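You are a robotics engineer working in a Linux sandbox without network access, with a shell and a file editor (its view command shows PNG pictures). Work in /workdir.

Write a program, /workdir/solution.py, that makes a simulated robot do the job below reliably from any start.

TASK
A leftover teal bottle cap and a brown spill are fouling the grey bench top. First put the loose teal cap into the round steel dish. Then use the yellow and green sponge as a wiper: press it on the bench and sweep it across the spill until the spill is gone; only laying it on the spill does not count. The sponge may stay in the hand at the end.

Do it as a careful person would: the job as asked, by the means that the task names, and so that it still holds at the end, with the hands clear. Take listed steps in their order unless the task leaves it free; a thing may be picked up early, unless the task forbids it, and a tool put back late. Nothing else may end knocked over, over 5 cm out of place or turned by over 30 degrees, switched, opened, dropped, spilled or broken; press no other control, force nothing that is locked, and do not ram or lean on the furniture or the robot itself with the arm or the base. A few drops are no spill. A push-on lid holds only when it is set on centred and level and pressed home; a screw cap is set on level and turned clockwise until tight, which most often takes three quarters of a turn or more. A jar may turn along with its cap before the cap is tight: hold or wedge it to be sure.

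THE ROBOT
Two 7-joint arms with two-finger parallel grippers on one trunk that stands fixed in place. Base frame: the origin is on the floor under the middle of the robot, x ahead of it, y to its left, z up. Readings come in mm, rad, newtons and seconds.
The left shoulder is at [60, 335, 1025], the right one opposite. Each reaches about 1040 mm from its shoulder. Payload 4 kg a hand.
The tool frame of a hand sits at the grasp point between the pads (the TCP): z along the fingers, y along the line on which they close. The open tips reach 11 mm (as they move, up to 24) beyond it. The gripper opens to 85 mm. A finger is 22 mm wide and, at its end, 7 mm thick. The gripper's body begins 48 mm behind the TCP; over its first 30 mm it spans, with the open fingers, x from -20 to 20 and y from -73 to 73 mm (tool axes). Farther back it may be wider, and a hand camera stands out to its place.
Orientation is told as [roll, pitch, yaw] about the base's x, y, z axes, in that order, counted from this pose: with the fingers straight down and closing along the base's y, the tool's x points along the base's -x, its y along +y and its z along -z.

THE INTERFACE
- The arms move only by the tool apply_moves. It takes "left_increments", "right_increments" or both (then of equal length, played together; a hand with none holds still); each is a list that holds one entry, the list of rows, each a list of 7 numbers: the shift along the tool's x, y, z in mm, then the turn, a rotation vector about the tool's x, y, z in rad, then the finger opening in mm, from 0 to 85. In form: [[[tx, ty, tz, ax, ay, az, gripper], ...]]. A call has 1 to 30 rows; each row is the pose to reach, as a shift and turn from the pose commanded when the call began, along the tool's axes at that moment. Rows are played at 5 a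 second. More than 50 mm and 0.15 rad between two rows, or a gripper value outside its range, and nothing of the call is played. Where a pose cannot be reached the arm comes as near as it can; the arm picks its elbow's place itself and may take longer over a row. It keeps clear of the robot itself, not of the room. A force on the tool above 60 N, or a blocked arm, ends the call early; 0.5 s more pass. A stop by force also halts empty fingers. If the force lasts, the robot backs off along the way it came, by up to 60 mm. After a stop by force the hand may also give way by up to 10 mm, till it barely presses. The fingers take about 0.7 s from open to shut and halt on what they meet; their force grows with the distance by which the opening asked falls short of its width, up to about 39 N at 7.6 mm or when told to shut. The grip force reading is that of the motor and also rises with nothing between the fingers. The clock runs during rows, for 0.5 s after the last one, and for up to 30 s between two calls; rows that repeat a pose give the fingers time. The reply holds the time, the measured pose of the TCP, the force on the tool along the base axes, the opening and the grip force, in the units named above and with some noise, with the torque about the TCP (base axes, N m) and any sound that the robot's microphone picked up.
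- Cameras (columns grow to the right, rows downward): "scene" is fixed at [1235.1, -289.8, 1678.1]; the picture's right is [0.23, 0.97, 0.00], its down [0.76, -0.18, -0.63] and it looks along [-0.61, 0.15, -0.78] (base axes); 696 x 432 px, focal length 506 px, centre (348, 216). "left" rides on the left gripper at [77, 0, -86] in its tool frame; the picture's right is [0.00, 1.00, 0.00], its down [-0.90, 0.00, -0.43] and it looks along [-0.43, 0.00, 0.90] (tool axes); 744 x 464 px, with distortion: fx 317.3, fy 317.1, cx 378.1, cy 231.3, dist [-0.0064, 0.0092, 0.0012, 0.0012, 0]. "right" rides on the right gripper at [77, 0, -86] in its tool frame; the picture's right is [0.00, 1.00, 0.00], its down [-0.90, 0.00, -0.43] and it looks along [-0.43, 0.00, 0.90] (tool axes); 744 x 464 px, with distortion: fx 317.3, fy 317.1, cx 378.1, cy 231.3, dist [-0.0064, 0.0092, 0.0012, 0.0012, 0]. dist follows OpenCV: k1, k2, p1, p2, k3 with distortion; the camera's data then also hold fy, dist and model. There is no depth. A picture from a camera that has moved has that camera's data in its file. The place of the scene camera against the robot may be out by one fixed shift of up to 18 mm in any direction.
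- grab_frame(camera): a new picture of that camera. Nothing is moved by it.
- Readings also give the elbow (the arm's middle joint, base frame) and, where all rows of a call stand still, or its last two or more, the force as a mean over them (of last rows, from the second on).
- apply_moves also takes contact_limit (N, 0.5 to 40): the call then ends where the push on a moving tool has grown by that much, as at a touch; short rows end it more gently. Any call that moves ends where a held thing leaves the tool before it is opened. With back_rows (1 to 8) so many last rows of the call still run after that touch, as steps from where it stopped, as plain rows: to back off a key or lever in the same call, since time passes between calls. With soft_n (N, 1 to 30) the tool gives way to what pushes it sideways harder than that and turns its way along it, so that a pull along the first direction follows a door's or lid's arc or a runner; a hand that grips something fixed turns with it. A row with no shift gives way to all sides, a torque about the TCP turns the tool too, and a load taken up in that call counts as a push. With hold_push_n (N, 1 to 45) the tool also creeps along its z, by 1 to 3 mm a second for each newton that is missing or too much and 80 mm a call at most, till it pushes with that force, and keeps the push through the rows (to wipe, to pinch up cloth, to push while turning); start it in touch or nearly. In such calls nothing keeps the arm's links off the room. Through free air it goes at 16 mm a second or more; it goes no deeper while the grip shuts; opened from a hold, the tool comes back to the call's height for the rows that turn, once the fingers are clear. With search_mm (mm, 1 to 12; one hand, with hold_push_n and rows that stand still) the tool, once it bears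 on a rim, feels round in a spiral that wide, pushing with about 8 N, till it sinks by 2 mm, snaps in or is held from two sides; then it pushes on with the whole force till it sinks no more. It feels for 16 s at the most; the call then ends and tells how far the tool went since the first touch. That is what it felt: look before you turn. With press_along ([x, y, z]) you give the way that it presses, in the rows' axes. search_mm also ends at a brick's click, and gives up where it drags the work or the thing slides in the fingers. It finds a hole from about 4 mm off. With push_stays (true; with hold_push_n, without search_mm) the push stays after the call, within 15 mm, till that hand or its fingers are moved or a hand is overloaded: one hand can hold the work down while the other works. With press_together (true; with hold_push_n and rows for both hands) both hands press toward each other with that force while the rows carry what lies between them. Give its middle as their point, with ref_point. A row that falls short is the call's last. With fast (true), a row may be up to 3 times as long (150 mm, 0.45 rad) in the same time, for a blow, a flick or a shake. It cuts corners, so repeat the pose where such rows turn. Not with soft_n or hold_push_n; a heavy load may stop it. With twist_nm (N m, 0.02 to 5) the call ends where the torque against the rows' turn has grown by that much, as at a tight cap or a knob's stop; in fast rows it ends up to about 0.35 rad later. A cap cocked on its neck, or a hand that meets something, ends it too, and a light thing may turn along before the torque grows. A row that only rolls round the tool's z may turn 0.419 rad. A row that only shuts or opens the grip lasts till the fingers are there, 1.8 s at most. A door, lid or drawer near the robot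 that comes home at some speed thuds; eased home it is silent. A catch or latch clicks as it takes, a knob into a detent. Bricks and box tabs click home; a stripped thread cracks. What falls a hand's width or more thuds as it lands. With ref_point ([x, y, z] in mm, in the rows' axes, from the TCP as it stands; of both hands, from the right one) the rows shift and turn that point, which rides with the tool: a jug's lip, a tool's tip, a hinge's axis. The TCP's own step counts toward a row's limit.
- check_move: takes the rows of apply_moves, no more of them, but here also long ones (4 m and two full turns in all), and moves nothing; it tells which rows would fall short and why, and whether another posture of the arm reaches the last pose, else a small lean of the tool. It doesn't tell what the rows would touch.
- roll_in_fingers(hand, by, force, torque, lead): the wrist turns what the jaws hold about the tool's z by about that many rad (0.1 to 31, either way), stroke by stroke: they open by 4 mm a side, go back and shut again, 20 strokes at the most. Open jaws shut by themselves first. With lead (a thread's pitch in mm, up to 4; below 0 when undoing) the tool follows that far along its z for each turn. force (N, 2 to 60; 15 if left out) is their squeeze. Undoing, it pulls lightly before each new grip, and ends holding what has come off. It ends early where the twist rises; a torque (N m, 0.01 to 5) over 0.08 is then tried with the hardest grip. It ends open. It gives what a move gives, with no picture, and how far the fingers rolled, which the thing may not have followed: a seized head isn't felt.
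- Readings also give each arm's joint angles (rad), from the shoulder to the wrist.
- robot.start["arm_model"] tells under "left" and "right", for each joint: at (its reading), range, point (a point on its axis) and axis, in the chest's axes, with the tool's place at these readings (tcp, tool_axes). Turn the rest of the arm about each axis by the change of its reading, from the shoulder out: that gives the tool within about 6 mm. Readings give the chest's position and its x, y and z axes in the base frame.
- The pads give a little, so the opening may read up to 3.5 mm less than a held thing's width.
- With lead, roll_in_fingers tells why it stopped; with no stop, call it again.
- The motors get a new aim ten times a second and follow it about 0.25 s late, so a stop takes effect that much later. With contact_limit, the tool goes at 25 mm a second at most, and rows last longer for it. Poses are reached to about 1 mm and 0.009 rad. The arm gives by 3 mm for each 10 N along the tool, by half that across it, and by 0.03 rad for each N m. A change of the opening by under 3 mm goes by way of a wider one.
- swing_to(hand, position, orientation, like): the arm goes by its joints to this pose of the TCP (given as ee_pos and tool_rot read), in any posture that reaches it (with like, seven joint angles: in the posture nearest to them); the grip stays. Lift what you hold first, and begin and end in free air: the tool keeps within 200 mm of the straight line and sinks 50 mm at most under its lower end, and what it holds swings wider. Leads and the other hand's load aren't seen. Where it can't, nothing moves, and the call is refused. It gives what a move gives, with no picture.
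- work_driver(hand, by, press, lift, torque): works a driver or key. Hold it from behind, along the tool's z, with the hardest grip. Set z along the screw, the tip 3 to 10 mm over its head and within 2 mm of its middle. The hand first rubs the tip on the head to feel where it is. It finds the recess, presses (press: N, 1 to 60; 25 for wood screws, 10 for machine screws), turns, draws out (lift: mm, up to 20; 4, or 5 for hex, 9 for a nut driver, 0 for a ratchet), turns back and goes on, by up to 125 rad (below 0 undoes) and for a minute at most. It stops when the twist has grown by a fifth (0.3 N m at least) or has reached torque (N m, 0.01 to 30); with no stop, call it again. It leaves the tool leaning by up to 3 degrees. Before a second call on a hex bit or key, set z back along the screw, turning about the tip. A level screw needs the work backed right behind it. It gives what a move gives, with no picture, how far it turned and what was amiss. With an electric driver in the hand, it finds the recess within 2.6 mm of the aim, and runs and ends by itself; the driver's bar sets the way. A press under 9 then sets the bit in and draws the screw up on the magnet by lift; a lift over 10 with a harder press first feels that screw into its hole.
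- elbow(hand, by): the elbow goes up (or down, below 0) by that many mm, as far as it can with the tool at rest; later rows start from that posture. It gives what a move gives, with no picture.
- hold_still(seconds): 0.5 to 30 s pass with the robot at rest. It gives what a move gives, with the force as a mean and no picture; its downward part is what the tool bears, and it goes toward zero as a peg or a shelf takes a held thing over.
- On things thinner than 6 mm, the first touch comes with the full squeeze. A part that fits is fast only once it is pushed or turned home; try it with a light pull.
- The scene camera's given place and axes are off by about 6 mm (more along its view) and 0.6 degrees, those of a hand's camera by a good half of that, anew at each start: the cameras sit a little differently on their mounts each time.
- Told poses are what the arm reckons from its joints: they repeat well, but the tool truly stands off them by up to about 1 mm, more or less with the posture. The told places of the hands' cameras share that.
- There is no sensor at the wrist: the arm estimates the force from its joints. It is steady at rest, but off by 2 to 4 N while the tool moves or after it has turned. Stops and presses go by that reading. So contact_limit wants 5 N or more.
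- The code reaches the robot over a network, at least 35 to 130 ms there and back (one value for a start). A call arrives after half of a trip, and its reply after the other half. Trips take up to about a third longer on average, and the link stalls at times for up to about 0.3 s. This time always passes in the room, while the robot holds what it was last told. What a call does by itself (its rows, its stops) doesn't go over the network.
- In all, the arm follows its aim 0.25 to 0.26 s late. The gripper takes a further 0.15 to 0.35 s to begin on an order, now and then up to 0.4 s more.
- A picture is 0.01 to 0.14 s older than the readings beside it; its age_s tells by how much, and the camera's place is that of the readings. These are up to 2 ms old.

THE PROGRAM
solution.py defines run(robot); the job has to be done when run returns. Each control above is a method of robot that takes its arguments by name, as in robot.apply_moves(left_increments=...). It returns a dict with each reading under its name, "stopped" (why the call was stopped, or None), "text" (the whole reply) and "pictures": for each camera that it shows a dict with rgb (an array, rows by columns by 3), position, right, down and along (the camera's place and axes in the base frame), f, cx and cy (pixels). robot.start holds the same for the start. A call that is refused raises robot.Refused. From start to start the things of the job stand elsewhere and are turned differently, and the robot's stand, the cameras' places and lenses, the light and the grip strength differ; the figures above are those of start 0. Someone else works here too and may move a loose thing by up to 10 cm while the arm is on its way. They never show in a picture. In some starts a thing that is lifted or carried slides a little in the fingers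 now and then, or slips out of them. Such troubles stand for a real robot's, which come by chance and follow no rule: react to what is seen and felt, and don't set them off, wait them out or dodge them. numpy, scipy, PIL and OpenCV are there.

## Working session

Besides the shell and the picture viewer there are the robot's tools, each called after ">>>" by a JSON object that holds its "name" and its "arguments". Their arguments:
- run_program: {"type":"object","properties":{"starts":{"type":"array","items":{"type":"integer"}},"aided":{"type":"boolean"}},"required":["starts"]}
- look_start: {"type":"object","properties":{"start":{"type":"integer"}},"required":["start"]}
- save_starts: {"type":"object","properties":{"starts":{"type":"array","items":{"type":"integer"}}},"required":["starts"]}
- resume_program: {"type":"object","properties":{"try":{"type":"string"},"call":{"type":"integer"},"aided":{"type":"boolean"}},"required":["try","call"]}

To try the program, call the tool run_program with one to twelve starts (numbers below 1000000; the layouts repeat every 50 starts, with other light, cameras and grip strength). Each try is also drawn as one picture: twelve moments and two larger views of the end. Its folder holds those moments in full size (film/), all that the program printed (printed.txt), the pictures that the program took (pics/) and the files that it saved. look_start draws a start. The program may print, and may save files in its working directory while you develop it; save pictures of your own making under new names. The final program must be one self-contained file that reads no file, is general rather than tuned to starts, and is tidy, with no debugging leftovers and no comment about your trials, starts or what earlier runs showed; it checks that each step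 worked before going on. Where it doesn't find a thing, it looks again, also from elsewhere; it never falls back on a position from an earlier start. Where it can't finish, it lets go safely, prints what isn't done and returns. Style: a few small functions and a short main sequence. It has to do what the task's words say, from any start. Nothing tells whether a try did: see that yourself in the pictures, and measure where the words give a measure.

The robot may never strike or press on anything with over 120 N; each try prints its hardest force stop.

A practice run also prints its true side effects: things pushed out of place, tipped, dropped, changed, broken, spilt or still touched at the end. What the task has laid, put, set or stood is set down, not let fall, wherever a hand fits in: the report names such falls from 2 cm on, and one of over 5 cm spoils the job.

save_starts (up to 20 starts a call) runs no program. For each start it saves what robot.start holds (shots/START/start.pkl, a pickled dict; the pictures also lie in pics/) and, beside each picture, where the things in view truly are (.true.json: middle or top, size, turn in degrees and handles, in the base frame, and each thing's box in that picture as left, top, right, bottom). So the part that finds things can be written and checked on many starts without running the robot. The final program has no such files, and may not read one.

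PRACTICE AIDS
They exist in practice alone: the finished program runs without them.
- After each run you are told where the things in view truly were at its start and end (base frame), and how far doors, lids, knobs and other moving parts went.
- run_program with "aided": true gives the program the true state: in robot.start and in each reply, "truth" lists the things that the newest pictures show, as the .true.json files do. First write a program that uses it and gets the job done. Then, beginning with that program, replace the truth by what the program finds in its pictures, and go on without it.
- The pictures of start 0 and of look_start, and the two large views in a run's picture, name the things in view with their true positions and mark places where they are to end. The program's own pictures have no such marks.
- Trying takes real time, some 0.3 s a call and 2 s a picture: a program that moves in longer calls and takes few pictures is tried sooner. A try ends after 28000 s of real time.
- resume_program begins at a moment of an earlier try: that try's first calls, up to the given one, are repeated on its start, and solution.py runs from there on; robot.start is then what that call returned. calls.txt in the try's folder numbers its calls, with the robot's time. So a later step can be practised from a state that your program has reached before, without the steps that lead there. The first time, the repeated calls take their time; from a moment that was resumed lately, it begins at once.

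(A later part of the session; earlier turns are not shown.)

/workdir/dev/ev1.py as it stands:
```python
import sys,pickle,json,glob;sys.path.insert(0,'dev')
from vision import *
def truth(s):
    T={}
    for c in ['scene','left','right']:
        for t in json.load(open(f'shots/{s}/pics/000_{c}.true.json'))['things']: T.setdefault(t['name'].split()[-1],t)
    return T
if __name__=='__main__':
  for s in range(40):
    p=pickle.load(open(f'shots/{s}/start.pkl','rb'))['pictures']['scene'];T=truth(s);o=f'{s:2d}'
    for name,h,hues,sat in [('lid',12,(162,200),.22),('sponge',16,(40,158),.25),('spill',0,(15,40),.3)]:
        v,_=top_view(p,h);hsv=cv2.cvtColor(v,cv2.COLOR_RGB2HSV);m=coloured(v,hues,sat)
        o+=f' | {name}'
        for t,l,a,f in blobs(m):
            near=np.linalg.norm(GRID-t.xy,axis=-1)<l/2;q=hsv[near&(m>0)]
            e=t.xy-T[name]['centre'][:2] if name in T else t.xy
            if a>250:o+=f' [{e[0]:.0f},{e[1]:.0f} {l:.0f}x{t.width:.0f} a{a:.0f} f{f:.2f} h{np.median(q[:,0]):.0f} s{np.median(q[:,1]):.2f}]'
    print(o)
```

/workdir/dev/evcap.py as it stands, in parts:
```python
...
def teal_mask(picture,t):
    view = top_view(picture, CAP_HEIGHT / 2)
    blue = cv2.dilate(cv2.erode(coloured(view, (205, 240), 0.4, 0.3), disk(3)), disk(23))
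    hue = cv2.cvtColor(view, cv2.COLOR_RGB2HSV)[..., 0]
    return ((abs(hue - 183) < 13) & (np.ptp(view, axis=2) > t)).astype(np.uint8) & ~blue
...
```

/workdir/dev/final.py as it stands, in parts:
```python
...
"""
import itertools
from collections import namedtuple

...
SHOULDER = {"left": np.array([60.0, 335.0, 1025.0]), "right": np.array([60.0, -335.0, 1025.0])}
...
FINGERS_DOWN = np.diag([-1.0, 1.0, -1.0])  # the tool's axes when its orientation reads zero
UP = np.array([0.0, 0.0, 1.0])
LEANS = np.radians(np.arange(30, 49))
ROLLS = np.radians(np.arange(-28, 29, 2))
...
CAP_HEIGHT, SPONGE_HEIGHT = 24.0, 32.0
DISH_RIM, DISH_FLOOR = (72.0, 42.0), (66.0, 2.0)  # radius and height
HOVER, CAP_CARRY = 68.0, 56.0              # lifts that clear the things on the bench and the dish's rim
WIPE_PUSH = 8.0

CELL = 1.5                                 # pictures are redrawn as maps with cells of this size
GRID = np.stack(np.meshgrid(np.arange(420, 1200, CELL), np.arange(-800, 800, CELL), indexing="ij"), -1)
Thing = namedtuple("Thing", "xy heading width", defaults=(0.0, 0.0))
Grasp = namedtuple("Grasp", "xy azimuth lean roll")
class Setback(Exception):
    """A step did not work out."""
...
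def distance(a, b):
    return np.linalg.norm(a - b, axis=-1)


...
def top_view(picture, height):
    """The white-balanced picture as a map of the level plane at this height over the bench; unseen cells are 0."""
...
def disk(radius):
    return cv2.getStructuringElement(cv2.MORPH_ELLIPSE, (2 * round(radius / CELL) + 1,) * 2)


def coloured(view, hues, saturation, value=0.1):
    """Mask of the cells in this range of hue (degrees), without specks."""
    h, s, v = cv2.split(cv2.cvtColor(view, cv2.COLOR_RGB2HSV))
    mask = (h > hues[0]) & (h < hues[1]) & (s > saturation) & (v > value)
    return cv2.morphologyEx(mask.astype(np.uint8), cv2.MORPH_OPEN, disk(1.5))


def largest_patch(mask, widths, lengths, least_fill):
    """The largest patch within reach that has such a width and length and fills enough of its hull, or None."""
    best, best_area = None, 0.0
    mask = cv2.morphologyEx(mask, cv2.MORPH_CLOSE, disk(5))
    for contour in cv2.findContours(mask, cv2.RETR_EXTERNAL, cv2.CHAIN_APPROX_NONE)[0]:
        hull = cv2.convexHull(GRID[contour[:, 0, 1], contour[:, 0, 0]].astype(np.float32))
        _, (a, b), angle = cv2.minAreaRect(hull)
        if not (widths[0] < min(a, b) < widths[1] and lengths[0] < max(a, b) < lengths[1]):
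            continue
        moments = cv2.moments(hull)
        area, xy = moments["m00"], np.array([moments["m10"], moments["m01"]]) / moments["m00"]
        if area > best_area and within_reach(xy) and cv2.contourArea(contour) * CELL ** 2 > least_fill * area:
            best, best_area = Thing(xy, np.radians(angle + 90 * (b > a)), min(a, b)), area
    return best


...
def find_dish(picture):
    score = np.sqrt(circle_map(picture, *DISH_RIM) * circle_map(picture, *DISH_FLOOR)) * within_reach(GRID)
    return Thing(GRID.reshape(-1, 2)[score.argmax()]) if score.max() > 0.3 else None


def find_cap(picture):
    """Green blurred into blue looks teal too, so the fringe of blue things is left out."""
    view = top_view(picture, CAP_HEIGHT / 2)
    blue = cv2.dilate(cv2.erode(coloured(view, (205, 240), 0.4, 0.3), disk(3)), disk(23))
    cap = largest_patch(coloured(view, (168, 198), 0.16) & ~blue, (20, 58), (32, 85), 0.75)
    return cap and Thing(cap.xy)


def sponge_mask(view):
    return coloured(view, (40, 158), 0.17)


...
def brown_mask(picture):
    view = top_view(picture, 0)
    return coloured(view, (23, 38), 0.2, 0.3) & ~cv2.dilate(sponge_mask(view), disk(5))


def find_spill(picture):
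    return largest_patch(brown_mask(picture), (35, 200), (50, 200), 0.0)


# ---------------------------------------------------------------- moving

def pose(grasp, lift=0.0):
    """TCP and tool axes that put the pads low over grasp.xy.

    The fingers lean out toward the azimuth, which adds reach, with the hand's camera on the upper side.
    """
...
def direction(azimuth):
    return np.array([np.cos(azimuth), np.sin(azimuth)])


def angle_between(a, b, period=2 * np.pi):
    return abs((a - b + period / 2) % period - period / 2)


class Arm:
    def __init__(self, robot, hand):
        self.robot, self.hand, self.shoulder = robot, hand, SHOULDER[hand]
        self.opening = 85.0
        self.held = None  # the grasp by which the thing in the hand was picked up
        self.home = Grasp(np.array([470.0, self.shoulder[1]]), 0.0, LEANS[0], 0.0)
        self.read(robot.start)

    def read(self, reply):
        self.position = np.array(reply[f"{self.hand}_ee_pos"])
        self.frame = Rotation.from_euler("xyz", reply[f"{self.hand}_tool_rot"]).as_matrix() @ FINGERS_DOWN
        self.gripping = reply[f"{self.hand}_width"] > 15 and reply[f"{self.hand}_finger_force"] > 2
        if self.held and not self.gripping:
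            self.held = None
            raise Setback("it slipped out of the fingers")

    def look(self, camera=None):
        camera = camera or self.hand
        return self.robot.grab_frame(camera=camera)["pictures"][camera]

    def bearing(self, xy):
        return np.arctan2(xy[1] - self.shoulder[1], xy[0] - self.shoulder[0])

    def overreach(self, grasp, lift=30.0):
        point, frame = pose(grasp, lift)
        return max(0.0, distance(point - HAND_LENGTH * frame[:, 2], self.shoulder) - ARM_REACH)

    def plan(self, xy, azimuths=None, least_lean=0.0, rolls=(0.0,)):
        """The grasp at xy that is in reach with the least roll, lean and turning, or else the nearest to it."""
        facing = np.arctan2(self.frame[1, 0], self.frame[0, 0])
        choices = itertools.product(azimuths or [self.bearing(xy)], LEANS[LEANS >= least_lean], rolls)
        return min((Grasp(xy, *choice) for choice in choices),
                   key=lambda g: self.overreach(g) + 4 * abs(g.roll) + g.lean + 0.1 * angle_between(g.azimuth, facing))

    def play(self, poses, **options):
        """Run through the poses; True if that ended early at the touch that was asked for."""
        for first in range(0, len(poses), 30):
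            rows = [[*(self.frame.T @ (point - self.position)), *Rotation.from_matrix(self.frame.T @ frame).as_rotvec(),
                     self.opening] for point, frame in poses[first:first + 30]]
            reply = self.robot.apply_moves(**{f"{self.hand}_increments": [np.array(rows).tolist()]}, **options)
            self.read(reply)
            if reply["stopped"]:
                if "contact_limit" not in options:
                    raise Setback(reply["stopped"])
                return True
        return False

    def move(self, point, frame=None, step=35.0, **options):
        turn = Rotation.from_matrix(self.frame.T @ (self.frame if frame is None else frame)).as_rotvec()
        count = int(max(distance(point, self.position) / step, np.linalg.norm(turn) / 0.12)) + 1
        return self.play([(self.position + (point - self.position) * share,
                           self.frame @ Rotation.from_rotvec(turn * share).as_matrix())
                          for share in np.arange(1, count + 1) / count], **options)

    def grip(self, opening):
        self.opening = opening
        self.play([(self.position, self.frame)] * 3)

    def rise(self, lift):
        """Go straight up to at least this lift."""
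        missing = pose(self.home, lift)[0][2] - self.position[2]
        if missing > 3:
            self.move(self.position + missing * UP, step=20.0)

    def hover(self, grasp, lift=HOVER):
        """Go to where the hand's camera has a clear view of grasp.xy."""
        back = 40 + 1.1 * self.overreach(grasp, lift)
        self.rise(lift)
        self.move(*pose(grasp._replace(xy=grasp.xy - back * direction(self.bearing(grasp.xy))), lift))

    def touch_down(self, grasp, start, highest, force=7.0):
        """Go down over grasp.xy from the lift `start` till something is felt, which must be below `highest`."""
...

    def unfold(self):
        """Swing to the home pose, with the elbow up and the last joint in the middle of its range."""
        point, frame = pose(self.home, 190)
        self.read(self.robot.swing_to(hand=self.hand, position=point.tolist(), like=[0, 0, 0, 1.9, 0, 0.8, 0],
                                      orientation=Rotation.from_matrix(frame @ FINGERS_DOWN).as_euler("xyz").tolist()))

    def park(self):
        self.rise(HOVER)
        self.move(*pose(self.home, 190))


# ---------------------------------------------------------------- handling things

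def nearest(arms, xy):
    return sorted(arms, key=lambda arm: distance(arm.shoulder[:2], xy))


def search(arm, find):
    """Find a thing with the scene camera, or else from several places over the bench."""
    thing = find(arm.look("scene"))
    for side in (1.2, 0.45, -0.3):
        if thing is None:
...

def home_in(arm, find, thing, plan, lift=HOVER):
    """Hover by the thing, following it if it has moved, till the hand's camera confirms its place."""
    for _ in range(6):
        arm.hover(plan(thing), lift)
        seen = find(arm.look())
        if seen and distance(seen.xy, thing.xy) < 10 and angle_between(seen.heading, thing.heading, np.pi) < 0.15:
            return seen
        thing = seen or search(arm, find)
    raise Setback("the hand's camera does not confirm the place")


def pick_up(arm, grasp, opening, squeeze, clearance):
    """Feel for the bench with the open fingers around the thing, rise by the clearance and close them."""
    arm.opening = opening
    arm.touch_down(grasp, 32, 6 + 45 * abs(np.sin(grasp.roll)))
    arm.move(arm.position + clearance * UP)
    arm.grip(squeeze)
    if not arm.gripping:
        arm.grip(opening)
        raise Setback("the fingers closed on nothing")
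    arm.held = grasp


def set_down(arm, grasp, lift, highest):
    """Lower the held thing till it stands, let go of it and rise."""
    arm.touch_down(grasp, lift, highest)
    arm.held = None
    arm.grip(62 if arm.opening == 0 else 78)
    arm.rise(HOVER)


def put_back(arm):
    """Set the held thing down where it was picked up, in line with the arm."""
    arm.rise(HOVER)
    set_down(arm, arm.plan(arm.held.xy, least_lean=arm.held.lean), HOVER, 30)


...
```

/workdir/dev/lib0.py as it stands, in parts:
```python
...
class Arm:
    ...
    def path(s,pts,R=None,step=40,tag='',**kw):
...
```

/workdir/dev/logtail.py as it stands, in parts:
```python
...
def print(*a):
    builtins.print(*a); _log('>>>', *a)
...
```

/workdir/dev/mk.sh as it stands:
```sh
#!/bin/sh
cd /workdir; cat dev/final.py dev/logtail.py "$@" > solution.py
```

```bash
cd /workdir && cp dev/final.py dev/final_v1.py && python - <<'E'
s=open('dev/final.py').read()
def rep(a,b):
    global s
    assert s.count(a)==1,(s.count(a),a)
    s=s.replace(a,b)
def between(a,b,new):
    global s
    i=s.index(a); j=s.index(b,i) if b else len(s)
    s=s[:i]+new+s[j:]

between('def find_cap(picture):','def sponge_mask','''def teal_mask(picture):
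    """Goes by the colour difference, which outlasts glare; green blurred into a blue thing's fringe is left out."""
    view = top_view(picture, CAP_HEIGHT / 2)
    teal = (abs(cv2.cvtColor(view, cv2.COLOR_RGB2HSV)[..., 0] - 183) < 13) & (np.ptp(view, axis=2) > 0.11)
    return teal & ~cv2.dilate(cv2.erode(coloured(view, (205, 240), 0.4, 0.3), disk(3)), disk(23))


def find_cap(picture):
    cap = largest_patch(teal_mask(picture), (20, 58), (32, 85))
    return cap and Thing(cap.xy)


def cap_lies_in(dish, picture):
    return teal_mask(picture)[distance(GRID, dish.xy) < DISH_FLOOR[0]].sum() * CELL ** 2 > 250


''')
rep('def largest_patch(mask, widths, lengths, least_fill):','def largest_patch(mask, widths, lengths, least_fill=0.0):')
between('def find_spill(picture):','# ---------------------------------------------------------------- moving','''def find_spill(picture):
    spill = largest_patch(brown_mask(picture), (35, 200), (50, 200))
    return spill and Thing(spill.xy)


def brown_points(picture, xy):
    return GRID[(brown_mask(picture) > 0) & (distance(GRID, xy) < 130)]


''')
rep('''        self.held = None  # the grasp by which the thing in the hand was picked up
''','''        self.held = None  # the grasp by which the thing in the hand was picked up
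        self.failed = []  # grasps that did not get hold of anything
''')
rep('reply[f"{self.hand}_finger_force"] > 2','reply[f"{self.hand}_finger_force"] > 1.5')
between('    def plan(self, xy','    def play(','''    def plan(self, xy, azimuths=None, least_lean=0.0, rolls=(0.0,)):
        """The untried grasp at xy that is in reach with the least roll, lean and turning, or else the nearest to it."""
        facing = np.arctan2(self.frame[1, 0], self.frame[0, 0])

        def cost(grasp):
            tried = sum(distance(xy, old.xy) < 15 and angle_between(grasp.azimuth, old.azimuth) < 0.5
                        for old in self.failed)
            turning = 3 * angle_between(grasp.azimuth, self.bearing(xy)) + angle_between(grasp.azimuth, facing)
            return self.overreach(grasp) + 2 * tried + 4 * abs(grasp.roll) + grasp.lean + 0.1 * turning

        choices = itertools.product(azimuths or [self.bearing(xy)], LEANS[LEANS >= least_lean], rolls)
        return min((Grasp(xy, *choice) for choice in choices), key=cost)

''')
between('    def unfold(self):','# ---------------------------------------------------------------- handling','''    def unfold(self):
        """Swing to the home pose, with the elbow up and the last joint in the middle of its range."""
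        point, frame = pose(self.home, PARKED)
        orientation = Rotation.from_matrix(frame @ FINGERS_DOWN).as_euler("xyz")
        for _ in range(2):
            try:
                return self.read(self.robot.swing_to(hand=self.hand, position=point.tolist(),
                                                     orientation=orientation.tolist(), like=[0, 0, 0, 1.9, 0, 0.8, 0]))
            except self.robot.Refused:
                self.park()

    def park(self):
        """Take the empty hand out of the way of the other one and of the scene camera."""
        point, frame = pose(self.home, PARKED)
        if distance(self.position, point) > 30:
            self.rise(HOVER)
            self.grip(85)
            self.move(point, frame)


''')
rep('''HOVER, CAP_CARRY = 68.0, 56.0              # lifts that clear the things on the bench and the dish's rim
''','''CAP_CARRY, HOVER, PARKED = 56.0, 68.0, 190.0  # lifts over the bench; the first just clears the dish's rim
''')
between('def home_in(','def set_down(','''def home_in(arm, find, thing, plan, lift=HOVER):
    """Hover by the thing, following it if it has moved, till the hand's camera confirms its place."""
    for tolerance in (10, 10, 20, 30, 45, 45):
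        arm.hover(plan(thing), lift)
        seen = find(arm.look())
        if seen and distance(seen.xy, thing.xy) + 60 * angle_between(seen.heading, thing.heading, np.pi) < tolerance:
            return seen
        thing = seen or search(arm, find)
    raise Setback("the hand's camera does not confirm the place")


def pick_up(arm, grasp, opening, squeeze, clearance):
    """Feel for the bench with the open fingers around the thing, rise by the clearance and close them."""
    arm.failed.append(grasp)
    arm.opening = opening
    arm.touch_down(grasp, 32, 6 + 45 * abs(np.sin(grasp.roll)))
    arm.move(arm.position + clearance * UP)
    arm.grip(squeeze)
    if not arm.gripping:
        arm.grip(opening)
        raise Setback("the fingers closed on nothing")
    arm.held = arm.failed.pop()


''')
between('def put_back(arm):',None,'''def free_hands(arms):
    """Set what is held down where it was picked up, in line with the arm."""
    for arm in arms:
        if arm.held:
            arm.rise(HOVER)
            set_down(arm, arm.plan(arm.held.xy, least_lean=arm.held.lean), HOVER, HOVER)


# ---------------------------------------------------------------- the cap

def pick_up_cap(arm, cap, dish, lean):
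    """Grip the cap so that the fingers miss the dish; False if it lies out of this arm's reach."""
    def plan(thing):
        azimuths = arm.bearing(thing.xy) + np.radians(np.arange(-90, 91, 10))
        room = [min(distance(thing.xy + 45 * direction(a + side), dish.xy) for side in (-2, 2)) for a in azimuths]
        return arm.plan(thing.xy, list(azimuths[np.array(room) >= min(DISH_RIM[0] + 20, max(room) - 8)]), lean)

    grasp = plan(home_in(arm, find_cap, cap, plan))
    if arm.overreach(grasp) > 3:
        return False
    pick_up(arm, grasp, 64, 0, 8)
    arm.rise(CAP_CARRY)
    return True


def fetch_cap(arm, helper, dish):
    """If the cap is out of reach, the other arm first moves it next to the spill, where both arms reach."""
    cap, lean = search(arm, find_cap), arm.plan(dish.xy).lean
    if pick_up_cap(arm, cap, dish, lean):
        return
    arm.park()
    spill, cap = search(helper, find_spill), search(helper, find_cap)
    place = Thing(spill.xy + 95 * (cap.xy - spill.xy) / distance(cap.xy, spill.xy))
    if pick_up_cap(helper, cap, dish, helper.plan(place.xy).lean):
        set_down(helper, helper.plan(place.xy, least_lean=helper.held.lean), CAP_CARRY, 15)
    helper.park()
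    if not pick_up_cap(arm, place, dish, lean):
        raise Setback("the cap is out of reach")


def put_cap_in_dish(arms):
    """Returns the dish, once the cap is seen to lie in it."""
    def plan(thing):
        return arm.plan(thing.xy, least_lean=arm.held.lean if arm.held else 0.0)

    dish = search(arms[1], find_dish)
    arm, helper = nearest(arms, dish.xy)
    if not arm.held:
        free_hands(arms)
        cap = find_cap(arm.look("scene"))
        if cap is None or distance(cap.xy, dish.xy) < 180:
            dish = home_in(arm, find_dish, dish, plan)
            if cap_lies_in(dish, arm.look()):
                return dish
        fetch_cap(arm, helper, dish)
    dish = home_in(arm, find_dish, dish, plan, CAP_CARRY)
    set_down(arm, plan(dish), CAP_CARRY, 30)
    dish = home_in(arm, find_dish, dish, plan)
    if not cap_lies_in(dish, arm.look()):
        raise Setback("the cap is not seen in the dish")
    return dish


# ---------------------------------------------------------------- the spill

def map_spill(arms):
    """The places that the spill covers, as a hand's camera sees them."""
    arm = arms[0]
    spill = home_in(arm, find_spill, search(arm, find_spill), lambda thing: arm.plan(thing.xy))
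    return brown_points(arm.look(), spill.xy)


def pick_up_sponge(arm, sponge, lean):
    """Grip it across its width, leaning as the wiping needs; a full squeeze would fold it over."""
    def plan(thing):
        ends = [a for a in (thing.heading, thing.heading + np.pi) if angle_between(a, arm.bearing(thing.xy)) < 1.8]
        return arm.plan(thing.xy, ends, lean, ROLLS)

    sponge = home_in(arm, find_sponge, sponge, plan)
    grasp = plan(sponge)
    pick_up(arm, grasp, min(85, sponge.width + 11), min(39, 0.6 * sponge.width),
            max(4, 14 - 40 * abs(np.sin(grasp.roll))))
    arm.rise(HOVER)


def spill_left(arm, centre, axes):
    """Places of the brown that is left around centre.xy, looked at from two sides if the first shows none."""
    for offset in ([-45, 125], [-110, 95]):
        arm.move(*pose(centre._replace(xy=centre.xy + offset @ axes), HOVER))
        points = brown_points(arm.look(), centre.xy)
        if len(points):
            break
    return points


def clear_of_dish(place, dish):
    """Shift a place of the sponge so that it and the fingers pass the dish; both are given along the sponge's axes."""
    gap = dish - place - np.clip(dish - place, -47, 47)
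    return place - gap * max(0.0, (DISH_RIM[0] + 9) / max(np.linalg.norm(gap), 1.0) - 1)


def sweep(arm, centre, axes, points, dish):
    """Press the sponge down beside the points and sweep it sideways over them and back, in overlapping lanes."""
    def over(place):
        return centre._replace(xy=clear_of_dish(place, axes @ dish.xy) @ axes)

    (near, end), (far, begin) = (points @ axes.T).min(0), (points @ axes.T).max(0)
    inset = min(20.0, (far - near) / 2)
    lanes = np.linspace(near + inset, far - inset, 2 + int((far - near) / 100))
    stroke = np.arange(begin + 45, end - 28, -12.0)
    start = over(np.array([lanes[0], stroke[0]]))
    arm.move(*pose(start, HOVER))
    arm.touch_down(start, 40, 28)
    for lane in lanes:
        lift = arm.position[2] - pose(centre)[0][2]
        arm.play([pose(over(np.array([lane, side])), lift) for side in [*stroke, *stroke[-2::-1]]],
                 hold_push_n=WIPE_PUSH, press_along=(-arm.frame[2]).tolist())
    arm.rise(HOVER)


def wipe_spill(arms, points, dish):
    """Sweep the spill, then what is left of it; a grip that does not wipe well is given up."""
    middle = points.mean(0)
    arm = next((arm for arm in arms if arm.held), None)
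    if arm is None:
        sponge = search(arms[0], find_sponge)
        arm = nearest(arms, sponge.xy)[0]
        pick_up_sponge(arm, sponge, arm.plan(middle + 50 * direction(arm.bearing(middle))).lean)
    centre = arm.plan(middle, least_lean=arm.held.lean)
    across = direction(centre.azimuth + np.pi / 2)
    axes = np.array([direction(centre.azimuth), np.copysign(1, across @ (middle - dish.xy)) * across])
    for _ in range(3):
        sweep(arm, centre, axes, points, dish)
        points = spill_left(arm, centre, axes)
        if not len(points):
            return
    free_hands(arms)
    raise Setback("some of the spill is left")


# ---------------------------------------------------------------- the job

def check_cap(arms):
    """See that the cap still lies in the dish, and put it back if not."""
    picture = arms[0].look("scene")
    dish = find_dish(picture)
    if not (dish and cap_lies_in(dish, picture)):
        attempt(free_hands, arms)
        attempt(put_cap_in_dish, arms)


def attempt(step, arms, *args):
    """Do a step; after a setback, get clear of the bench and begin it anew."""
    for _ in range(8):
        try:
            for arm in arms:
                if arm.held:
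                    arm.rise(CAP_CARRY)
                else:
                    arm.park()
            return step(arms, *args)
        except (Setback, arms[0].robot.Refused) as reason:
            print(f"Setback in {step.__name__}: {reason}")
    raise Setback(f"{step.__name__} kept failing")


def run(robot):
    arms = [Arm(robot, hand) for hand in SHOULDER]
    undone = "the cap is not in the dish and the spill is not wiped"
    try:
        for arm in arms:
            arm.unfold()
        dish = attempt(put_cap_in_dish, arms)
        undone = "the spill is not wiped away"
        attempt(wipe_spill, arms, attempt(map_spill, arms), dish)
        undone = "the cap is no longer in the dish"
        check_cap(arms)
        print("Done: the cap lies in the dish and the spill is gone.")
    except (Setback, robot.Refused) as reason:
        print(f"Not done: {undone} ({reason}).")
        with contextlib.suppress(Setback):
            attempt(free_hands, arms)
''')
rep('import itertools\n','import contextlib\nimport itertools\n')
open('dev/final.py','w').write(s)
E
python -m pyflakes dev/final.py 2>/dev/null; python -c "
import sys; sys.path.insert(0,'dev'); import final"; wc -l dev/final.py; awk 'length>120' dev/final.py; cat dev/plans.py; sh dev/mk.sh
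```

```text
509 dev/final.py
import sys,pickle,time;sys.path.insert(0,'dev')
from ev1 import truth
from final import *
class R: pass
for s in range(40):
    r=R();r.start=pickle.load(open(f'shots/{s}/start.pkl','rb'));T=truth(s);L,A=Arm(r,'left'),Arm(r,'right')
    L.frame=A.frame=pose(L.home)[1]
    c,d,sp=[np.array(T[k]['centre'][:2]) for k in('lid','dish','sponge')];k=np.array(T['sponge']['corners']);e=max([k[1]-k[0],k[2]-k[1]],key=lambda v:np.linalg.norm(v[:2]));h=np.arctan2(e[1],e[0])
    S=c-[58,100];ln=L.plan(S+50*direction(L.bearing(S))).lean;t=time.time()
    g=L.plan(sp,[a for a in(h,h+np.pi) if angle_between(a,L.bearing(sp))<1.8],ln,ROLLS)
    print(s,'cap',round(np.degrees(A.plan(c).lean)),'dish',round(np.degrees(A.plan(d).lean)),'wipe',round(np.degrees(ln)),'sponge',np.round(np.degrees(g[1:])),round(L.overreach(g)),'dish-spill',round(distance(S,d)),end='\n' if s%2 else '  | ')
print(time.time()-t)
```

>>> {"name": "run_program", "arguments": {"starts": [15,37,23,4,16,30,39,2], "aided": true}}

```text
start 15: the program ran to its end; ended at 100 s after 56 calls; force stops 0; side effects: none; picture: runs/007_start15/film.png
truly, at the start (base frame, mm): lid middle [810.0, 150.0, 872.0], turned -90.0 degrees; steel parts dish middle [683.0, -191.0, 881.0], turned -174.0 degrees; sponge middle [719.0, 482.0, 876.0]
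truly, at the end (base frame, mm): lid middle [681.0, -191.0, 886.0], turned -111.0 degrees; steel parts dish middle [683.0, -191.0, 881.0], turned -174.0 degrees; sponge middle [691.0, 175.0, 936.0]; antistatic brush middle [950.0, 230.0, 889.0], turned -10.0 degrees; left bench drawer middle [712.0, 320.0, 693.0], slid to 0.0 (shut 0.0, open 220.0); middle bench drawer middle [712.0, -60.0, 693.0], slid to 0.0 (shut 0.0, open 220.0); cross screwdriver middle [920.0, 520.0, 875.0], turned -80.0 degrees
truly, parts that move: bench scale tare button slides from 0 (shut) to 2 (open) mm: -0 at the start, -0 to -0 on the way, -0 at the end; middle bench drawer slides from 0 (shut) to 220 (open) mm: 0 at the start, 0 to 0 on the way, 0 at the end; left bench drawer slides from 0 (shut) to 220 (open) mm: 0 at the start, 0 to 0 on the way, 0 at the end; tester power switch turns from 0 (shut) to 90 (open) degrees: 0 at the start, 0 to 0 on the way, 0 at the end
Done: the cap lies in the dish and the spill is gone.

start 37: the program ran to its end; ended at 100 s after 56 calls; force stops 0; side effects: none; picture: runs/007_start37/film.png
truly, at the start (base frame, mm): lid middle [810.0, 150.0, 872.0], turned -90.0 degrees; steel parts dish middle [742.0, -131.0, 881.0], turned 121.0 degrees; sponge middle [820.0, 282.0, 876.0]
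truly, at the end (base frame, mm): lid middle [741.0, -129.0, 886.0], turned -110.0 degrees; steel parts dish middle [742.0, -131.0, 881.0], turned 121.0 degrees; sponge middle [688.0, 180.0, 934.0]; antistatic brush middle [950.0, 230.0, 889.0], turned -10.0 degrees; left bench drawer middle [712.0, 320.0, 693.0], slid to 0.0 (shut 0.0, open 220.0); route card middle [950.0, 85.0, 860.0], turned -87.0 degrees; middle bench drawer middle [712.0, -60.0, 693.0], slid to 0.0 (shut 0.0, open 220.0); bench scale tare button middle [904.0, -155.0, 879.0], slid to -0.0 (shut 0.0, open 2.0); bench scale middle [990.0, -100.0, 869.0], turned -90.0 degrees; cross screwdriver middle [920.0, 520.0, 875.0], turned -80.0 degrees
truly, parts that move: left bench drawer slides from 0 (shut) to 220 (open) mm: 0 at the start, 0 to 0 on the way, 0 at the end; middle bench drawer slides from 0 (shut) to 220 (open) mm: 0 at the start, 0 to 0 on the way, 0 at the end; bench scale tare button slides from 0 (shut) to 2 (open) mm: -0 at the start, -0 to -0 on the way, -0 at the end; tester power switch turns from 0 (shut) to 90 (open) degrees: 0 at the start, 0 to 0 on the way, 0 at the end
Done: the cap lies in the dish and the spill is gone.

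start 23: the program ran to its end; ended at 97 s after 56 calls; force stops 0; side effects: none; picture: runs/007_start23/film.png
truly, at the start (base frame, mm): lid middle [760.0, 150.0, 872.0], turned -90.0 degrees; steel parts dish middle [695.0, -347.0, 881.0], turned -122.0 degrees; sponge middle [762.0, 276.0, 876.0]
truly, at the end (base frame, mm): lid middle [695.0, -347.0, 886.0], turned -125.0 degrees; steel parts dish middle [695.0, -347.0, 881.0], turned -122.0 degrees; sponge middle [644.0, 182.0, 935.0]; antistatic brush middle [900.0, 230.0, 889.0], turned -10.0 degrees; left bench drawer middle [662.0, 320.0, 693.0], slid to 0.0 (shut 0.0, open 220.0); route card middle [900.0, 85.0, 860.0], turned -87.0 degrees; middle bench drawer middle [662.0, -60.0, 693.0], slid to 0.0 (shut 0.0, open 220.0); bench scale tare button middle [854.0, -155.0, 879.0], slid to -0.0 (shut 0.0, open 2.0); bench scale middle [940.0, -100.0, 869.0], turned -90.0 degrees
truly, parts that move: left bench drawer slides from 0 (shut) to 220 (open) mm: 0 at the start, 0 to 0 on the way, 0 at the end; bench scale tare button slides from 0 (shut) to 2 (open) mm: -0 at the start, -0 to -0 on the way, -0 at the end; middle bench drawer slides from 0 (shut) to 220 (open) mm: 0 at the start, 0 to 0 on the way, 0 at the end; green test button slides from 0 (shut) to 4 (open) mm: -0 at the start, -0 to -0 on the way, -0 at the end; tester power switch turns from 0 (shut) to 90 (open) degrees: 0 at the start, 0 to 0 on the way, 0 at the end; sprung test probes slides from 0 (shut) to 5 (open) mm: -0 at the start, -0 to -0 on the way, -0 at the end; tester lid turns from 0 (shut) to 100 (open) degrees: 0 at the start, 0 to 0 on the way, 0 at the end
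Done: the cap lies in the dish and the spill is gone.

start 4: the program ran to its end; ended at 113 s after 71 calls; force stops 0; side effects: none; picture: runs/007_start4/film.png
truly, at the start (base frame, mm): lid middle [860.0, 50.0, 872.0], turned -90.0 degrees; steel parts dish middle [716.0, -204.0, 881.0], turned -2.0 degrees; sponge middle [687.0, 249.0, 876.0]
truly, at the end (base frame, mm): lid middle [720.0, -203.0, 886.0], turned -111.0 degrees; steel parts dish middle [716.0, -204.0, 881.0], turned -2.0 degrees; sponge middle [747.0, 85.0, 936.0]; antistatic brush middle [1000.0, 130.0, 889.0], turned -10.0 degrees; left bench drawer middle [762.0, 220.0, 693.0], slid to 0.0 (shut 0.0, open 220.0); route card middle [1000.0, -15.0, 860.0], turned -87.0 degrees; middle bench drawer middle [762.0, -160.0, 693.0], slid to 0.0 (shut 0.0, open 220.0); bench scale tare button middle [954.0, -255.0, 879.0], slid to -0.0 (shut 0.0, open 2.0); bench scale middle [1040.0, -200.0, 869.0], turned -90.0 degrees
truly, parts that move: middle bench drawer slides from 0 (shut) to 220 (open) mm: 0 at the start, 0 to 0 on the way, 0 at the end; bench scale tare button slides from 0 (shut) to 2 (open) mm: -0 at the start, -0 to -0 on the way, -0 at the end; left bench drawer slides from 0 (shut) to 220 (open) mm: 0 at the start, 0 to 0 on the way, 0 at the end; tester power switch turns from 0 (shut) to 90 (open) degrees: 0 at the start, 0 to 0 on the way, 0 at the end
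Setback in put_cap_in_dish: it slipped out of the fingers
Done: the cap lies in the dish and the spill is gone.

start 16: the program ran to its end; ended at 102 s after 60 calls; force stops 0; side effects: none; picture: runs/007_start16/film.png
truly, at the start (base frame, mm): lid middle [810.0, 50.0, 872.0], turned -90.0 degrees; steel parts dish middle [735.0, -496.0, 881.0], turned 132.0 degrees; sponge middle [644.0, 37.0, 876.0]
truly, at the end (base frame, mm): lid middle [708.0, -491.0, 886.0], turned -131.0 degrees; steel parts dish middle [735.0, -496.0, 881.0], turned 132.0 degrees; sponge middle [705.0, 88.0, 935.0]; antistatic brush middle [950.0, 130.0, 889.0], turned -10.0 degrees; route card middle [950.0, -15.0, 860.0], turned -87.0 degrees; left bench drawer middle [712.0, 220.0, 693.0], slid to 0.0 (shut 0.0, open 220.0); middle bench drawer middle [712.0, -160.0, 693.0], slid to 0.0 (shut 0.0, open 220.0); bench scale tare button middle [904.0, -255.0, 879.0], slid to -0.0 (shut 0.0, open 2.0); bench scale middle [990.0, -200.0, 869.0], turned -90.0 degrees
truly, parts that move: left bench drawer slides from 0 (shut) to 220 (open) mm: 0 at the start, 0 to 0 on the way, 0 at the end; middle bench drawer slides from 0 (shut) to 220 (open) mm: 0 at the start, 0 to 0 on the way, 0 at the end; bench scale tare button slides from 0 (shut) to 2 (open) mm: -0 at the start, -0 to -0 on the way, -0 at the end; tester power switch turns from 0 (shut) to 90 (open) degrees: 0 at the start, 0 to 0 on the way, 0 at the end; green test button slides from 0 (shut) to 4 (open) mm: -0 at the start, -0 to -0 on the way, -0 at the end; tester lid turns from 0 (shut) to 100 (open) degrees: 0 at the start, 0 to 0 on the way, 0 at the end
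Setback in put_cap_in_dish: it slipped out of the fingers
Done: the cap lies in the dish and the spill is gone.

start 30: the program ran to its end; ended at 98 s after 52 calls; force stops 0; side effects: none; picture: runs/007_start30/film.png
truly, at the start (base frame, mm): lid middle [860.0, 50.0, 872.0], turned -90.0 degrees; steel parts dish middle [788.0, -478.0, 881.0], turned -118.0 degrees; sponge middle [704.0, 351.0, 876.0]
truly, at the end (base frame, mm): lid middle [785.0, -480.0, 886.0], turned -127.0 degrees; steel parts dish middle [788.0, -478.0, 881.0], turned -118.0 degrees; sponge middle [753.0, 81.0, 934.0]; antistatic brush middle [1000.0, 130.0, 889.0], turned -10.0 degrees; left bench drawer middle [762.0, 220.0, 693.0], slid to 0.0 (shut 0.0, open 220.0); route card middle [1000.0, -15.0, 860.0], turned -87.0 degrees; middle bench drawer middle [762.0, -160.0, 693.0], slid to 0.0 (shut 0.0, open 220.0); bench scale tare button middle [954.0, -255.0, 879.0], slid to -0.0 (shut 0.0, open 2.0); bench scale middle [1040.0, -200.0, 869.0], turned -90.0 degrees
truly, parts that move: bench scale tare button slides from 0 (shut) to 2 (open) mm: -0 at the start, -0 to -0 on the way, -0 at the end; middle bench drawer slides from 0 (shut) to 220 (open) mm: 0 at the start, 0 to 0 on the way, 0 at the end; left bench drawer slides from 0 (shut) to 220 (open) mm: 0 at the start, 0 to 0 on the way, 0 at the end; tester power switch turns from 0 (shut) to 90 (open) degrees: 0 at the start, 0 to 0 on the way, 0 at the end; green test button slides from 0 (shut) to 4 (open) mm: -0 at the start, -0 to -0 on the way, -0 at the end; tester lid turns from 0 (shut) to 100 (open) degrees: 0 at the start, 0 to 0 on the way, 0 at the end
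Done: the cap lies in the dish and the spill is gone.

start 39: the program ran to its end; ended at 96 s after 56 calls; force stops 0; side effects: none; picture: runs/007_start39/film.png
truly, at the start (base frame, mm): lid middle [810.0, 150.0, 872.0], turned -90.0 degrees; steel parts dish middle [689.0, -146.0, 881.0], turned 66.0 degrees; sponge middle [716.0, 343.0, 876.0]
truly, at the end (base frame, mm): lid middle [687.0, -145.0, 886.0], turned -106.0 degrees; steel parts dish middle [689.0, -146.0, 881.0], turned 66.0 degrees; sponge middle [690.0, 182.0, 934.0]; antistatic brush middle [950.0, 230.0, 889.0], turned -10.0 degrees; left bench drawer middle [712.0, 320.0, 693.0], slid to 0.0 (shut 0.0, open 220.0); route card middle [950.0, 85.0, 860.0], turned -87.0 degrees; middle bench drawer middle [712.0, -60.0, 693.0], slid to 0.0 (shut 0.0, open 220.0); bench scale tare button middle [904.0, -155.0, 879.0], slid to -0.0 (shut 0.0, open 2.0); cross screwdriver middle [920.0, 520.0, 875.0], turned -80.0 degrees; bench scale middle [990.0, -100.0, 869.0], turned -90.0 degrees
truly, parts that move: left bench drawer slides from 0 (shut) to 220 (open) mm: 0 at the start, 0 to 0 on the way, 0 at the end; middle bench drawer slides from 0 (shut) to 220 (open) mm: 0 at the start, 0 to 0 on the way, 0 at the end; bench scale tare button slides from 0 (shut) to 2 (open) mm: -0 at the start, -0 to -0 on the way, -0 at the end
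Done: the cap lies in the dish and the spill is gone.

start 2: the program ran to its end; ended at 93 s after 56 calls; force stops 0; side effects: none; picture: runs/007_start2/film.png
truly, at the start (base frame, mm): lid middle [810.0, 100.0, 872.0], turned -90.0 degrees; steel parts dish middle [701.0, -260.0, 881.0], turned -132.0 degrees; sponge middle [655.0, 111.0, 876.0]
truly, at the end (base frame, mm): lid middle [702.0, -260.0, 886.0], turned -114.0 degrees; steel parts dish middle [701.0, -260.0, 881.0], turned -132.0 degrees; sponge middle [697.0, 135.0, 935.0]; antistatic brush middle [950.0, 180.0, 889.0], turned -10.0 degrees; left bench drawer middle [712.0, 270.0, 693.0], slid to 0.0 (shut 0.0, open 220.0); middle bench drawer middle [712.0, -110.0, 693.0], slid to 0.0 (shut 0.0, open 220.0); bench scale middle [990.0, -150.0, 869.0], turned -90.0 degrees
truly, parts that move: left bench drawer slides from 0 (shut) to 220 (open) mm: 0 at the start, 0 to 0 on the way, 0 at the end; middle bench drawer slides from 0 (shut) to 220 (open) mm: 0 at the start, 0 to 0 on the way, 0 at the end; bench scale tare button slides from 0 (shut) to 2 (open) mm: -0 at the start, -0 to -0 on the way, -0 at the end
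Done: the cap lies in the dish and the spill is gone.
```

```bash
cd /workdir; cut -c1-230 runs/007_start4/log.txt | sed -n 1,60p; echo; cut -c1-230 runs/007_start16/log.txt | sed -n 14,45p
```

```text
#1 t8.0 l [462.3, 335.4, 1078.5] az0 tilt30 F[2.9, 3.3, 1.3] w85.2 f0.1 q[-0.1, -0.1, -0.0, 2.0, -0.0, 0.7, 0.1]  TRUE lid [860.0, 50.0, 872.0] 0 TRUE steel [716.0, -204.0, 881.0] 0 TRUE spong [687.0, 249.0, 876.0] 
#2 t15.8 r [462.6, -334.8, 1078.3] az0 tilt30 F[5.4, -4.9, -2.5] w85.2 f0.0 q[-0.0, -0.1, 0.0, 2.0, -0.0, 0.7, 0.0] 
#3 pic scene
    find_dish ([703.5, -210.5], 0, 0)
#4 pic scene
    find_cap ([854.9, 50.0], 0, 0)
#5 pic scene
    find_cap ([854.9, 50.0], 0, 0)
#6 t20.7 r [803.3, 24.1, 956.3] az26 tilt34 F[4.9, -3.9, -1.2] w85.2 f0.1 q[0.4, 1.0, -0.2, 0.8, 0.2, 0.8, -0.1] 
#7 pic right
    find_cap ([861.3, 50.4], 0, 0)
#8 t22.6 r [853.4, 46.5, 919.6] az26 tilt35 F[6.1, -4.0, -1.0] w64.4 f0.1 q[0.4, 1.2, -0.2, 0.5, 0.2, 0.9, -0.1] 
#9 t25.4 r [853.5, 46.1, 881.0] az26 tilt35 F[-1.2, 0.2, 1.1] w64.4 f1.2 q[0.4, 1.2, -0.2, 0.6, 0.2, 0.8, -0.1] ['cont'] TOUCH
#10 t26.1 r [853.1, 46.6, 888.7] az26 tilt35 F[-0.9, 0.0, 1.1] w64.4 f0.1 q[0.4, 1.2, -0.2, 0.5, 0.2, 0.8, -0.1] 
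#11 t27.8 r [853.1, 46.6, 889.3] az26 tilt35 F[-0.1, 0.0, 0.2] w39.6 f43.1 q[0.4, 1.2, -0.2, 0.5, 0.2, 0.8, -0.1] 
#12 t29.1 r [853.0, 46.3, 943.9] az26 tilt35 F[-0.6, -0.9, -0.5] w39.6 f42.5 q[0.4, 1.2, -0.2, 0.4, 0.2, 1.0, -0.0]  TRUE lid [860.0, 50.0, 927.0] 0
#13 t31.5 r [707.3, -151.8, 944.2] az15 tilt35 F[-0.3, -1.0, -0.1] w0.0 f35.3 q[0.2, 0.6, -0.1, 1.6, 0.2, 0.4, -0.2]  STOP stopped in row 9 (right hand): the held thing left the tool; the commanded pose is now the measured one TRU
>>> Setback in put_cap_in_dish: it slipped out of the fingers
#14 t32.3 r [707.9, -147.9, 956.0] az15 tilt35 F[-1.1, -0.6, -0.9] w0.0 f34.8 q[0.2, 0.6, -0.1, 1.6, 0.2, 0.4, -0.2] 
#15 t34.4 r [708.0, -147.9, 956.3] az15 tilt35 F[-0.7, -0.5, 0.0] w85.2 f0.0 q[0.2, 0.6, -0.1, 1.6, 0.2, 0.4, -0.2] 
#16 t37.1 r [461.8, -334.8, 1076.8] az-0 tilt30 F[-0.7, 0.1, -0.3] w85.2 f0.1 q[-0.1, -0.1, -0.1, 2.0, -0.0, 0.7, 0.1] 
#17 pic scene
    find_dish ([703.5, -210.5], 0, 0)
#18 pic scene
    find_cap ([756.5, -49.2], 0, 0)
#19 t40.1 r [656.4, -219.4, 955.3] az11 tilt30 F[-1.0, -0.7, 0.5] w85.2 f0.1 q[0.1, 0.5, -0.1, 1.7, 0.1, 0.5, -0.1] 
#20 pic right
    find_dish ([720.0, -203.0], 0, 0)
#21 t41.4 r [673.7, -211.8, 956.1] az11 tilt30 F[-1.6, -0.7, -0.5] w85.2 f0.0 q[0.1, 0.5, -0.1, 1.6, 0.1, 0.5, -0.1] 
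#22 pic right
    find_dish ([718.5, -203.0], 0, 0)
#23 pic right
#24 pic scene
    find_cap ([756.3, -49.1], 0, 0)
#25 t43.9 r [712.1, -67.5, 955.9] az22 tilt30 F[-0.6, -1.4, 0.2] w85.2 f0.0 q[0.3, 0.7, -0.2, 1.3, 0.2, 0.6, -0.1] 
#26 pic right
    find_cap ([766.1, -46.6], 0, 0)
#27 t44.9 r [721.2, -64.4, 956.5] az22 tilt30 F[-1.5, -1.2, -0.3] w85.2 f0.1 q[0.3, 0.7, -0.2, 1.3, 0.2, 0.6, -0.1] 
#28 pic right
    find_cap ([765.6, -46.5], 0, 0)
#29 t46.4 r [759.5, -48.5, 920.5] az22 tilt30 F[0.0, -0.8, 0.0] w64.0 f0.1 q[0.3, 0.8, -0.1, 1.1, 0.2, 0.7, -0.1] 
#30 t49.0 r [759.2, -49.6, 881.2] az22 tilt30 F[-1.3, -1.3, 1.5] w64.0 f0.1 q[0.3, 0.9, -0.1, 1.2, 0.2, 0.6, -0.1] ['cont'] TOUCH
#31 t49.8 r [758.0, -49.7, 888.5] az22 tilt30 F[0.9, -0.7, -0.4] w64.0 f0.1 q[0.3, 0.9, -0.1, 1.2, 0.2, 0.6, -0.1] 
#32 t51.5 r [758.1, -49.7, 888.4] az22 tilt30 F[0.8, 0.0, 0.1] w39.2 f44.1 q[0.3, 0.9, -0.1, 1.2, 0.2, 0.6, -0.1]  TRUE lid [764.0, -47.0, 872.0] 0
#33 t52.6 r [758.8, -49.7, 944.8] az22 tilt30 F[-0.1, 0.0, 0.0] w39.2 f43.7 q[0.3, 0.8, -0.1, 1.1, 0.2, 0.7, -0.1]  TRUE lid [765.0, -47.0, 929.0] 0
#34 t54.5 r [671.7, -212.9, 944.6] az11 tilt30 F[-0.4, 0.1, 0.1] w39.2 f43.6 q[0.1, 0.5, -0.1, 1.6, 0.1, 0.5, -0.1]  TRUE lid [678.0, -211.0, 928.0] 0
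#35 pic right
    find_dish ([720.0, -203.0], 0, 0)
#36 t56.1 r [713.3, -203.6, 942.7] az11 tilt30 F[-2.4, -0.8, -0.1] w39.2 f44.1 q[0.1, 0.6, -0.1, 1.5, 0.1, 0.5, -0.1]  TRUE lid [720.0, -202.0, 926.0] 0
#37 t58.8 r [713.3, -204.7, 902.5] az11 tilt30 F[1.9, 0.1, 2.2] w39.2 f43.5 q[0.1, 0.7, -0.1, 1.6, 0.1, 0.4, -0.1] ['cont'] TOUCH TRUE lid [720.0, -203.0, 886.0] 0
#38 t60.4 r [713.3, -204.6, 902.5] az11 tilt30 F[1.9, 0.6, 1.3] w62.0 f0.0 q[0.1, 0.7, -0.1, 1.6, 0.1, 0.4, -0.1] 
#39 t61.5 r [713.0, -205.0, 955.8] az11 tilt30 F[3.1, 1.1, -1.0] w62.0 f0.1 q[0.1, 0.6, -0.1, 1.5, 0.1, 0.5, -0.1] 
#40 t62.5 r [673.3, -211.5, 956.5] az11 tilt30 F[3.0, 1.0, -0.6] w62.0 f0.0 q[0.1, 0.5, -0.1, 1.6, 0.1, 0.5, -0.1] 
#41 pic right
    find_dish ([720.0, -203.0], 0, 0)
#42 pic right
#43 t65.0 r [673.3, -211.8, 956.0] az11 tilt30 F[2.5, 1.2, -0.7] w85.2 f0.0 q[0.1, 0.5, -0.1, 1.6, 0.1, 0.5, -0.1] 
#44 t67.2 r [462.7, -336.3, 1077.1] az0 tilt30 F[2.6, 0.7, -0.8] w85.2 f0.1 q[-0.1, -0.1, -0.1, 2.0, -0.0, 0.7, 0.1] 
#45 pic scene
    find_spill ([795.2, -50.3], 0, 0)

    find_cap ([813.9, 49.6], 0, 0)
#10 t24.0 r [808.2, 45.5, 919.9] az27 tilt30 F[-0.3, -2.6, -3.5] w64.3 f0.0 q[0.4, 1.1, -0.2, 0.6, 0.2, 0.9, -0.1] 
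#11 t26.9 r [807.8, 45.9, 880.8] az27 tilt30 F[0.7, 0.6, -0.4] w64.3 f0.2 q[0.4, 1.1, -0.2, 0.7, 0.2, 0.8, -0.1] ['cont'] TOUCH
#12 t27.6 r [806.8, 45.7, 887.8] az27 tilt30 F[1.7, 0.6, -1.7] w64.3 f0.0 q[0.4, 1.1, -0.2, 0.7, 0.2, 0.8, -0.1] 
#13 t29.2 r [807.6, 45.6, 888.6] az27 tilt30 F[0.3, 1.2, 0.3] w39.7 f38.2 q[0.4, 1.1, -0.2, 0.7, 0.2, 0.9, -0.1]  TRUE lid [811.0, 47.0, 872.0] 0
#14 t30.5 r [807.3, 46.3, 943.1] az27 tilt30 F[2.0, 1.3, 0.2] w39.7 f38.1 q[0.4, 1.1, -0.2, 0.6, 0.2, 1.0, -0.1]  TRUE lid [811.0, 48.0, 927.0] 0
#15 t34.5 r [652.8, -494.0, 945.8] az-15 tilt30 F[2.0, 0.6, -0.3] w39.7 f38.0 q[-0.3, 0.5, -0.1, 1.7, 0.1, 0.4, -0.1]  TRUE lid [657.0, -495.0, 929.0] 0
#16 pic right TRUE lid [656.0, -496.0, 929.0] 0
    find_dish ([741.0, -498.5], 0, 0)
#17 t36.0 r [694.3, -488.2, 943.5] az-13 tilt30 F[2.0, 0.4, -1.4] w39.7 f37.8 q[-0.3, 0.6, -0.1, 1.5, 0.1, 0.5, -0.1]  TRUE lid [698.0, -490.0, 927.0] 1
#18 pic right TRUE lid [698.0, -489.0, 927.0] 1
    find_dish ([741.0, -498.5], 0, 0)
#19 t38.7 r [734.0, -496.7, 944.1] az-14 tilt30 F[0.1, 2.3, -1.2] w0.0 f31.1 q[-0.3, 0.7, -0.1, 1.4, 0.1, 0.6, -0.1]  STOP stopped in row 3 (right hand): the held thing left the tool; the commanded pose is now the measured one TRU
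>>> Setback in put_cap_in_dish: it slipped out of the fingers
#20 t39.5 r [733.4, -496.8, 955.4] az-14 tilt30 F[3.1, 1.6, -2.6] w0.0 f31.2 q[-0.3, 0.7, -0.1, 1.4, 0.1, 0.6, -0.1] 
#21 t41.6 r [733.4, -496.8, 955.4] az-14 tilt30 F[2.5, 1.3, -2.0] w85.1 f0.1 q[-0.3, 0.7, -0.1, 1.4, 0.1, 0.6, -0.1] 
#22 t44.4 r [462.6, -333.9, 1078.4] az-0 tilt30 F[3.7, 0.3, -2.4] w85.1 f0.1 q[-0.3, -0.1, -0.3, 2.0, -0.1, 0.7, 0.1] 
#23 pic scene
    find_dish ([700.5, -507.5], 0, 0)
#24 pic scene
    find_cap ([664.5, -503.2], 0, 0)
#25 t48.2 r [654.8, -495.6, 955.7] az-15 tilt30 F[1.1, 0.5, -0.4] w85.1 f0.0 q[-0.3, 0.5, -0.1, 1.7, 0.1, 0.5, -0.1] 
#26 pic right
    find_dish ([739.5, -498.5], 0, 0)
#27 t50.5 r [693.5, -488.1, 956.1] az-14 tilt30 F[3.0, 1.7, 0.3] w85.1 f0.0 q[-0.3, 0.6, -0.1, 1.5, 0.1, 0.5, -0.1] 
#28 pic right
    find_dish ([739.5, -498.5], 0, 0)
#29 pic right
#30 t53.3 r [693.6, -486.9, 955.0] az-14 tilt30 F[1.4, 0.8, -0.6] w85.1 f0.1 q[-0.3, 0.6, -0.1, 1.5, 0.1, 0.5, -0.1] 
#31 t55.7 r [462.3, -336.4, 1079.1] az0 tilt30 F[3.2, 2.2, 0.1] w85.1 f0.0 q[-0.3, -0.1, -0.3, 2.0, -0.1, 0.7, 0.1] 
#32 pic scene
    find_spill ([734.0, -45.6], 0, 0)
```

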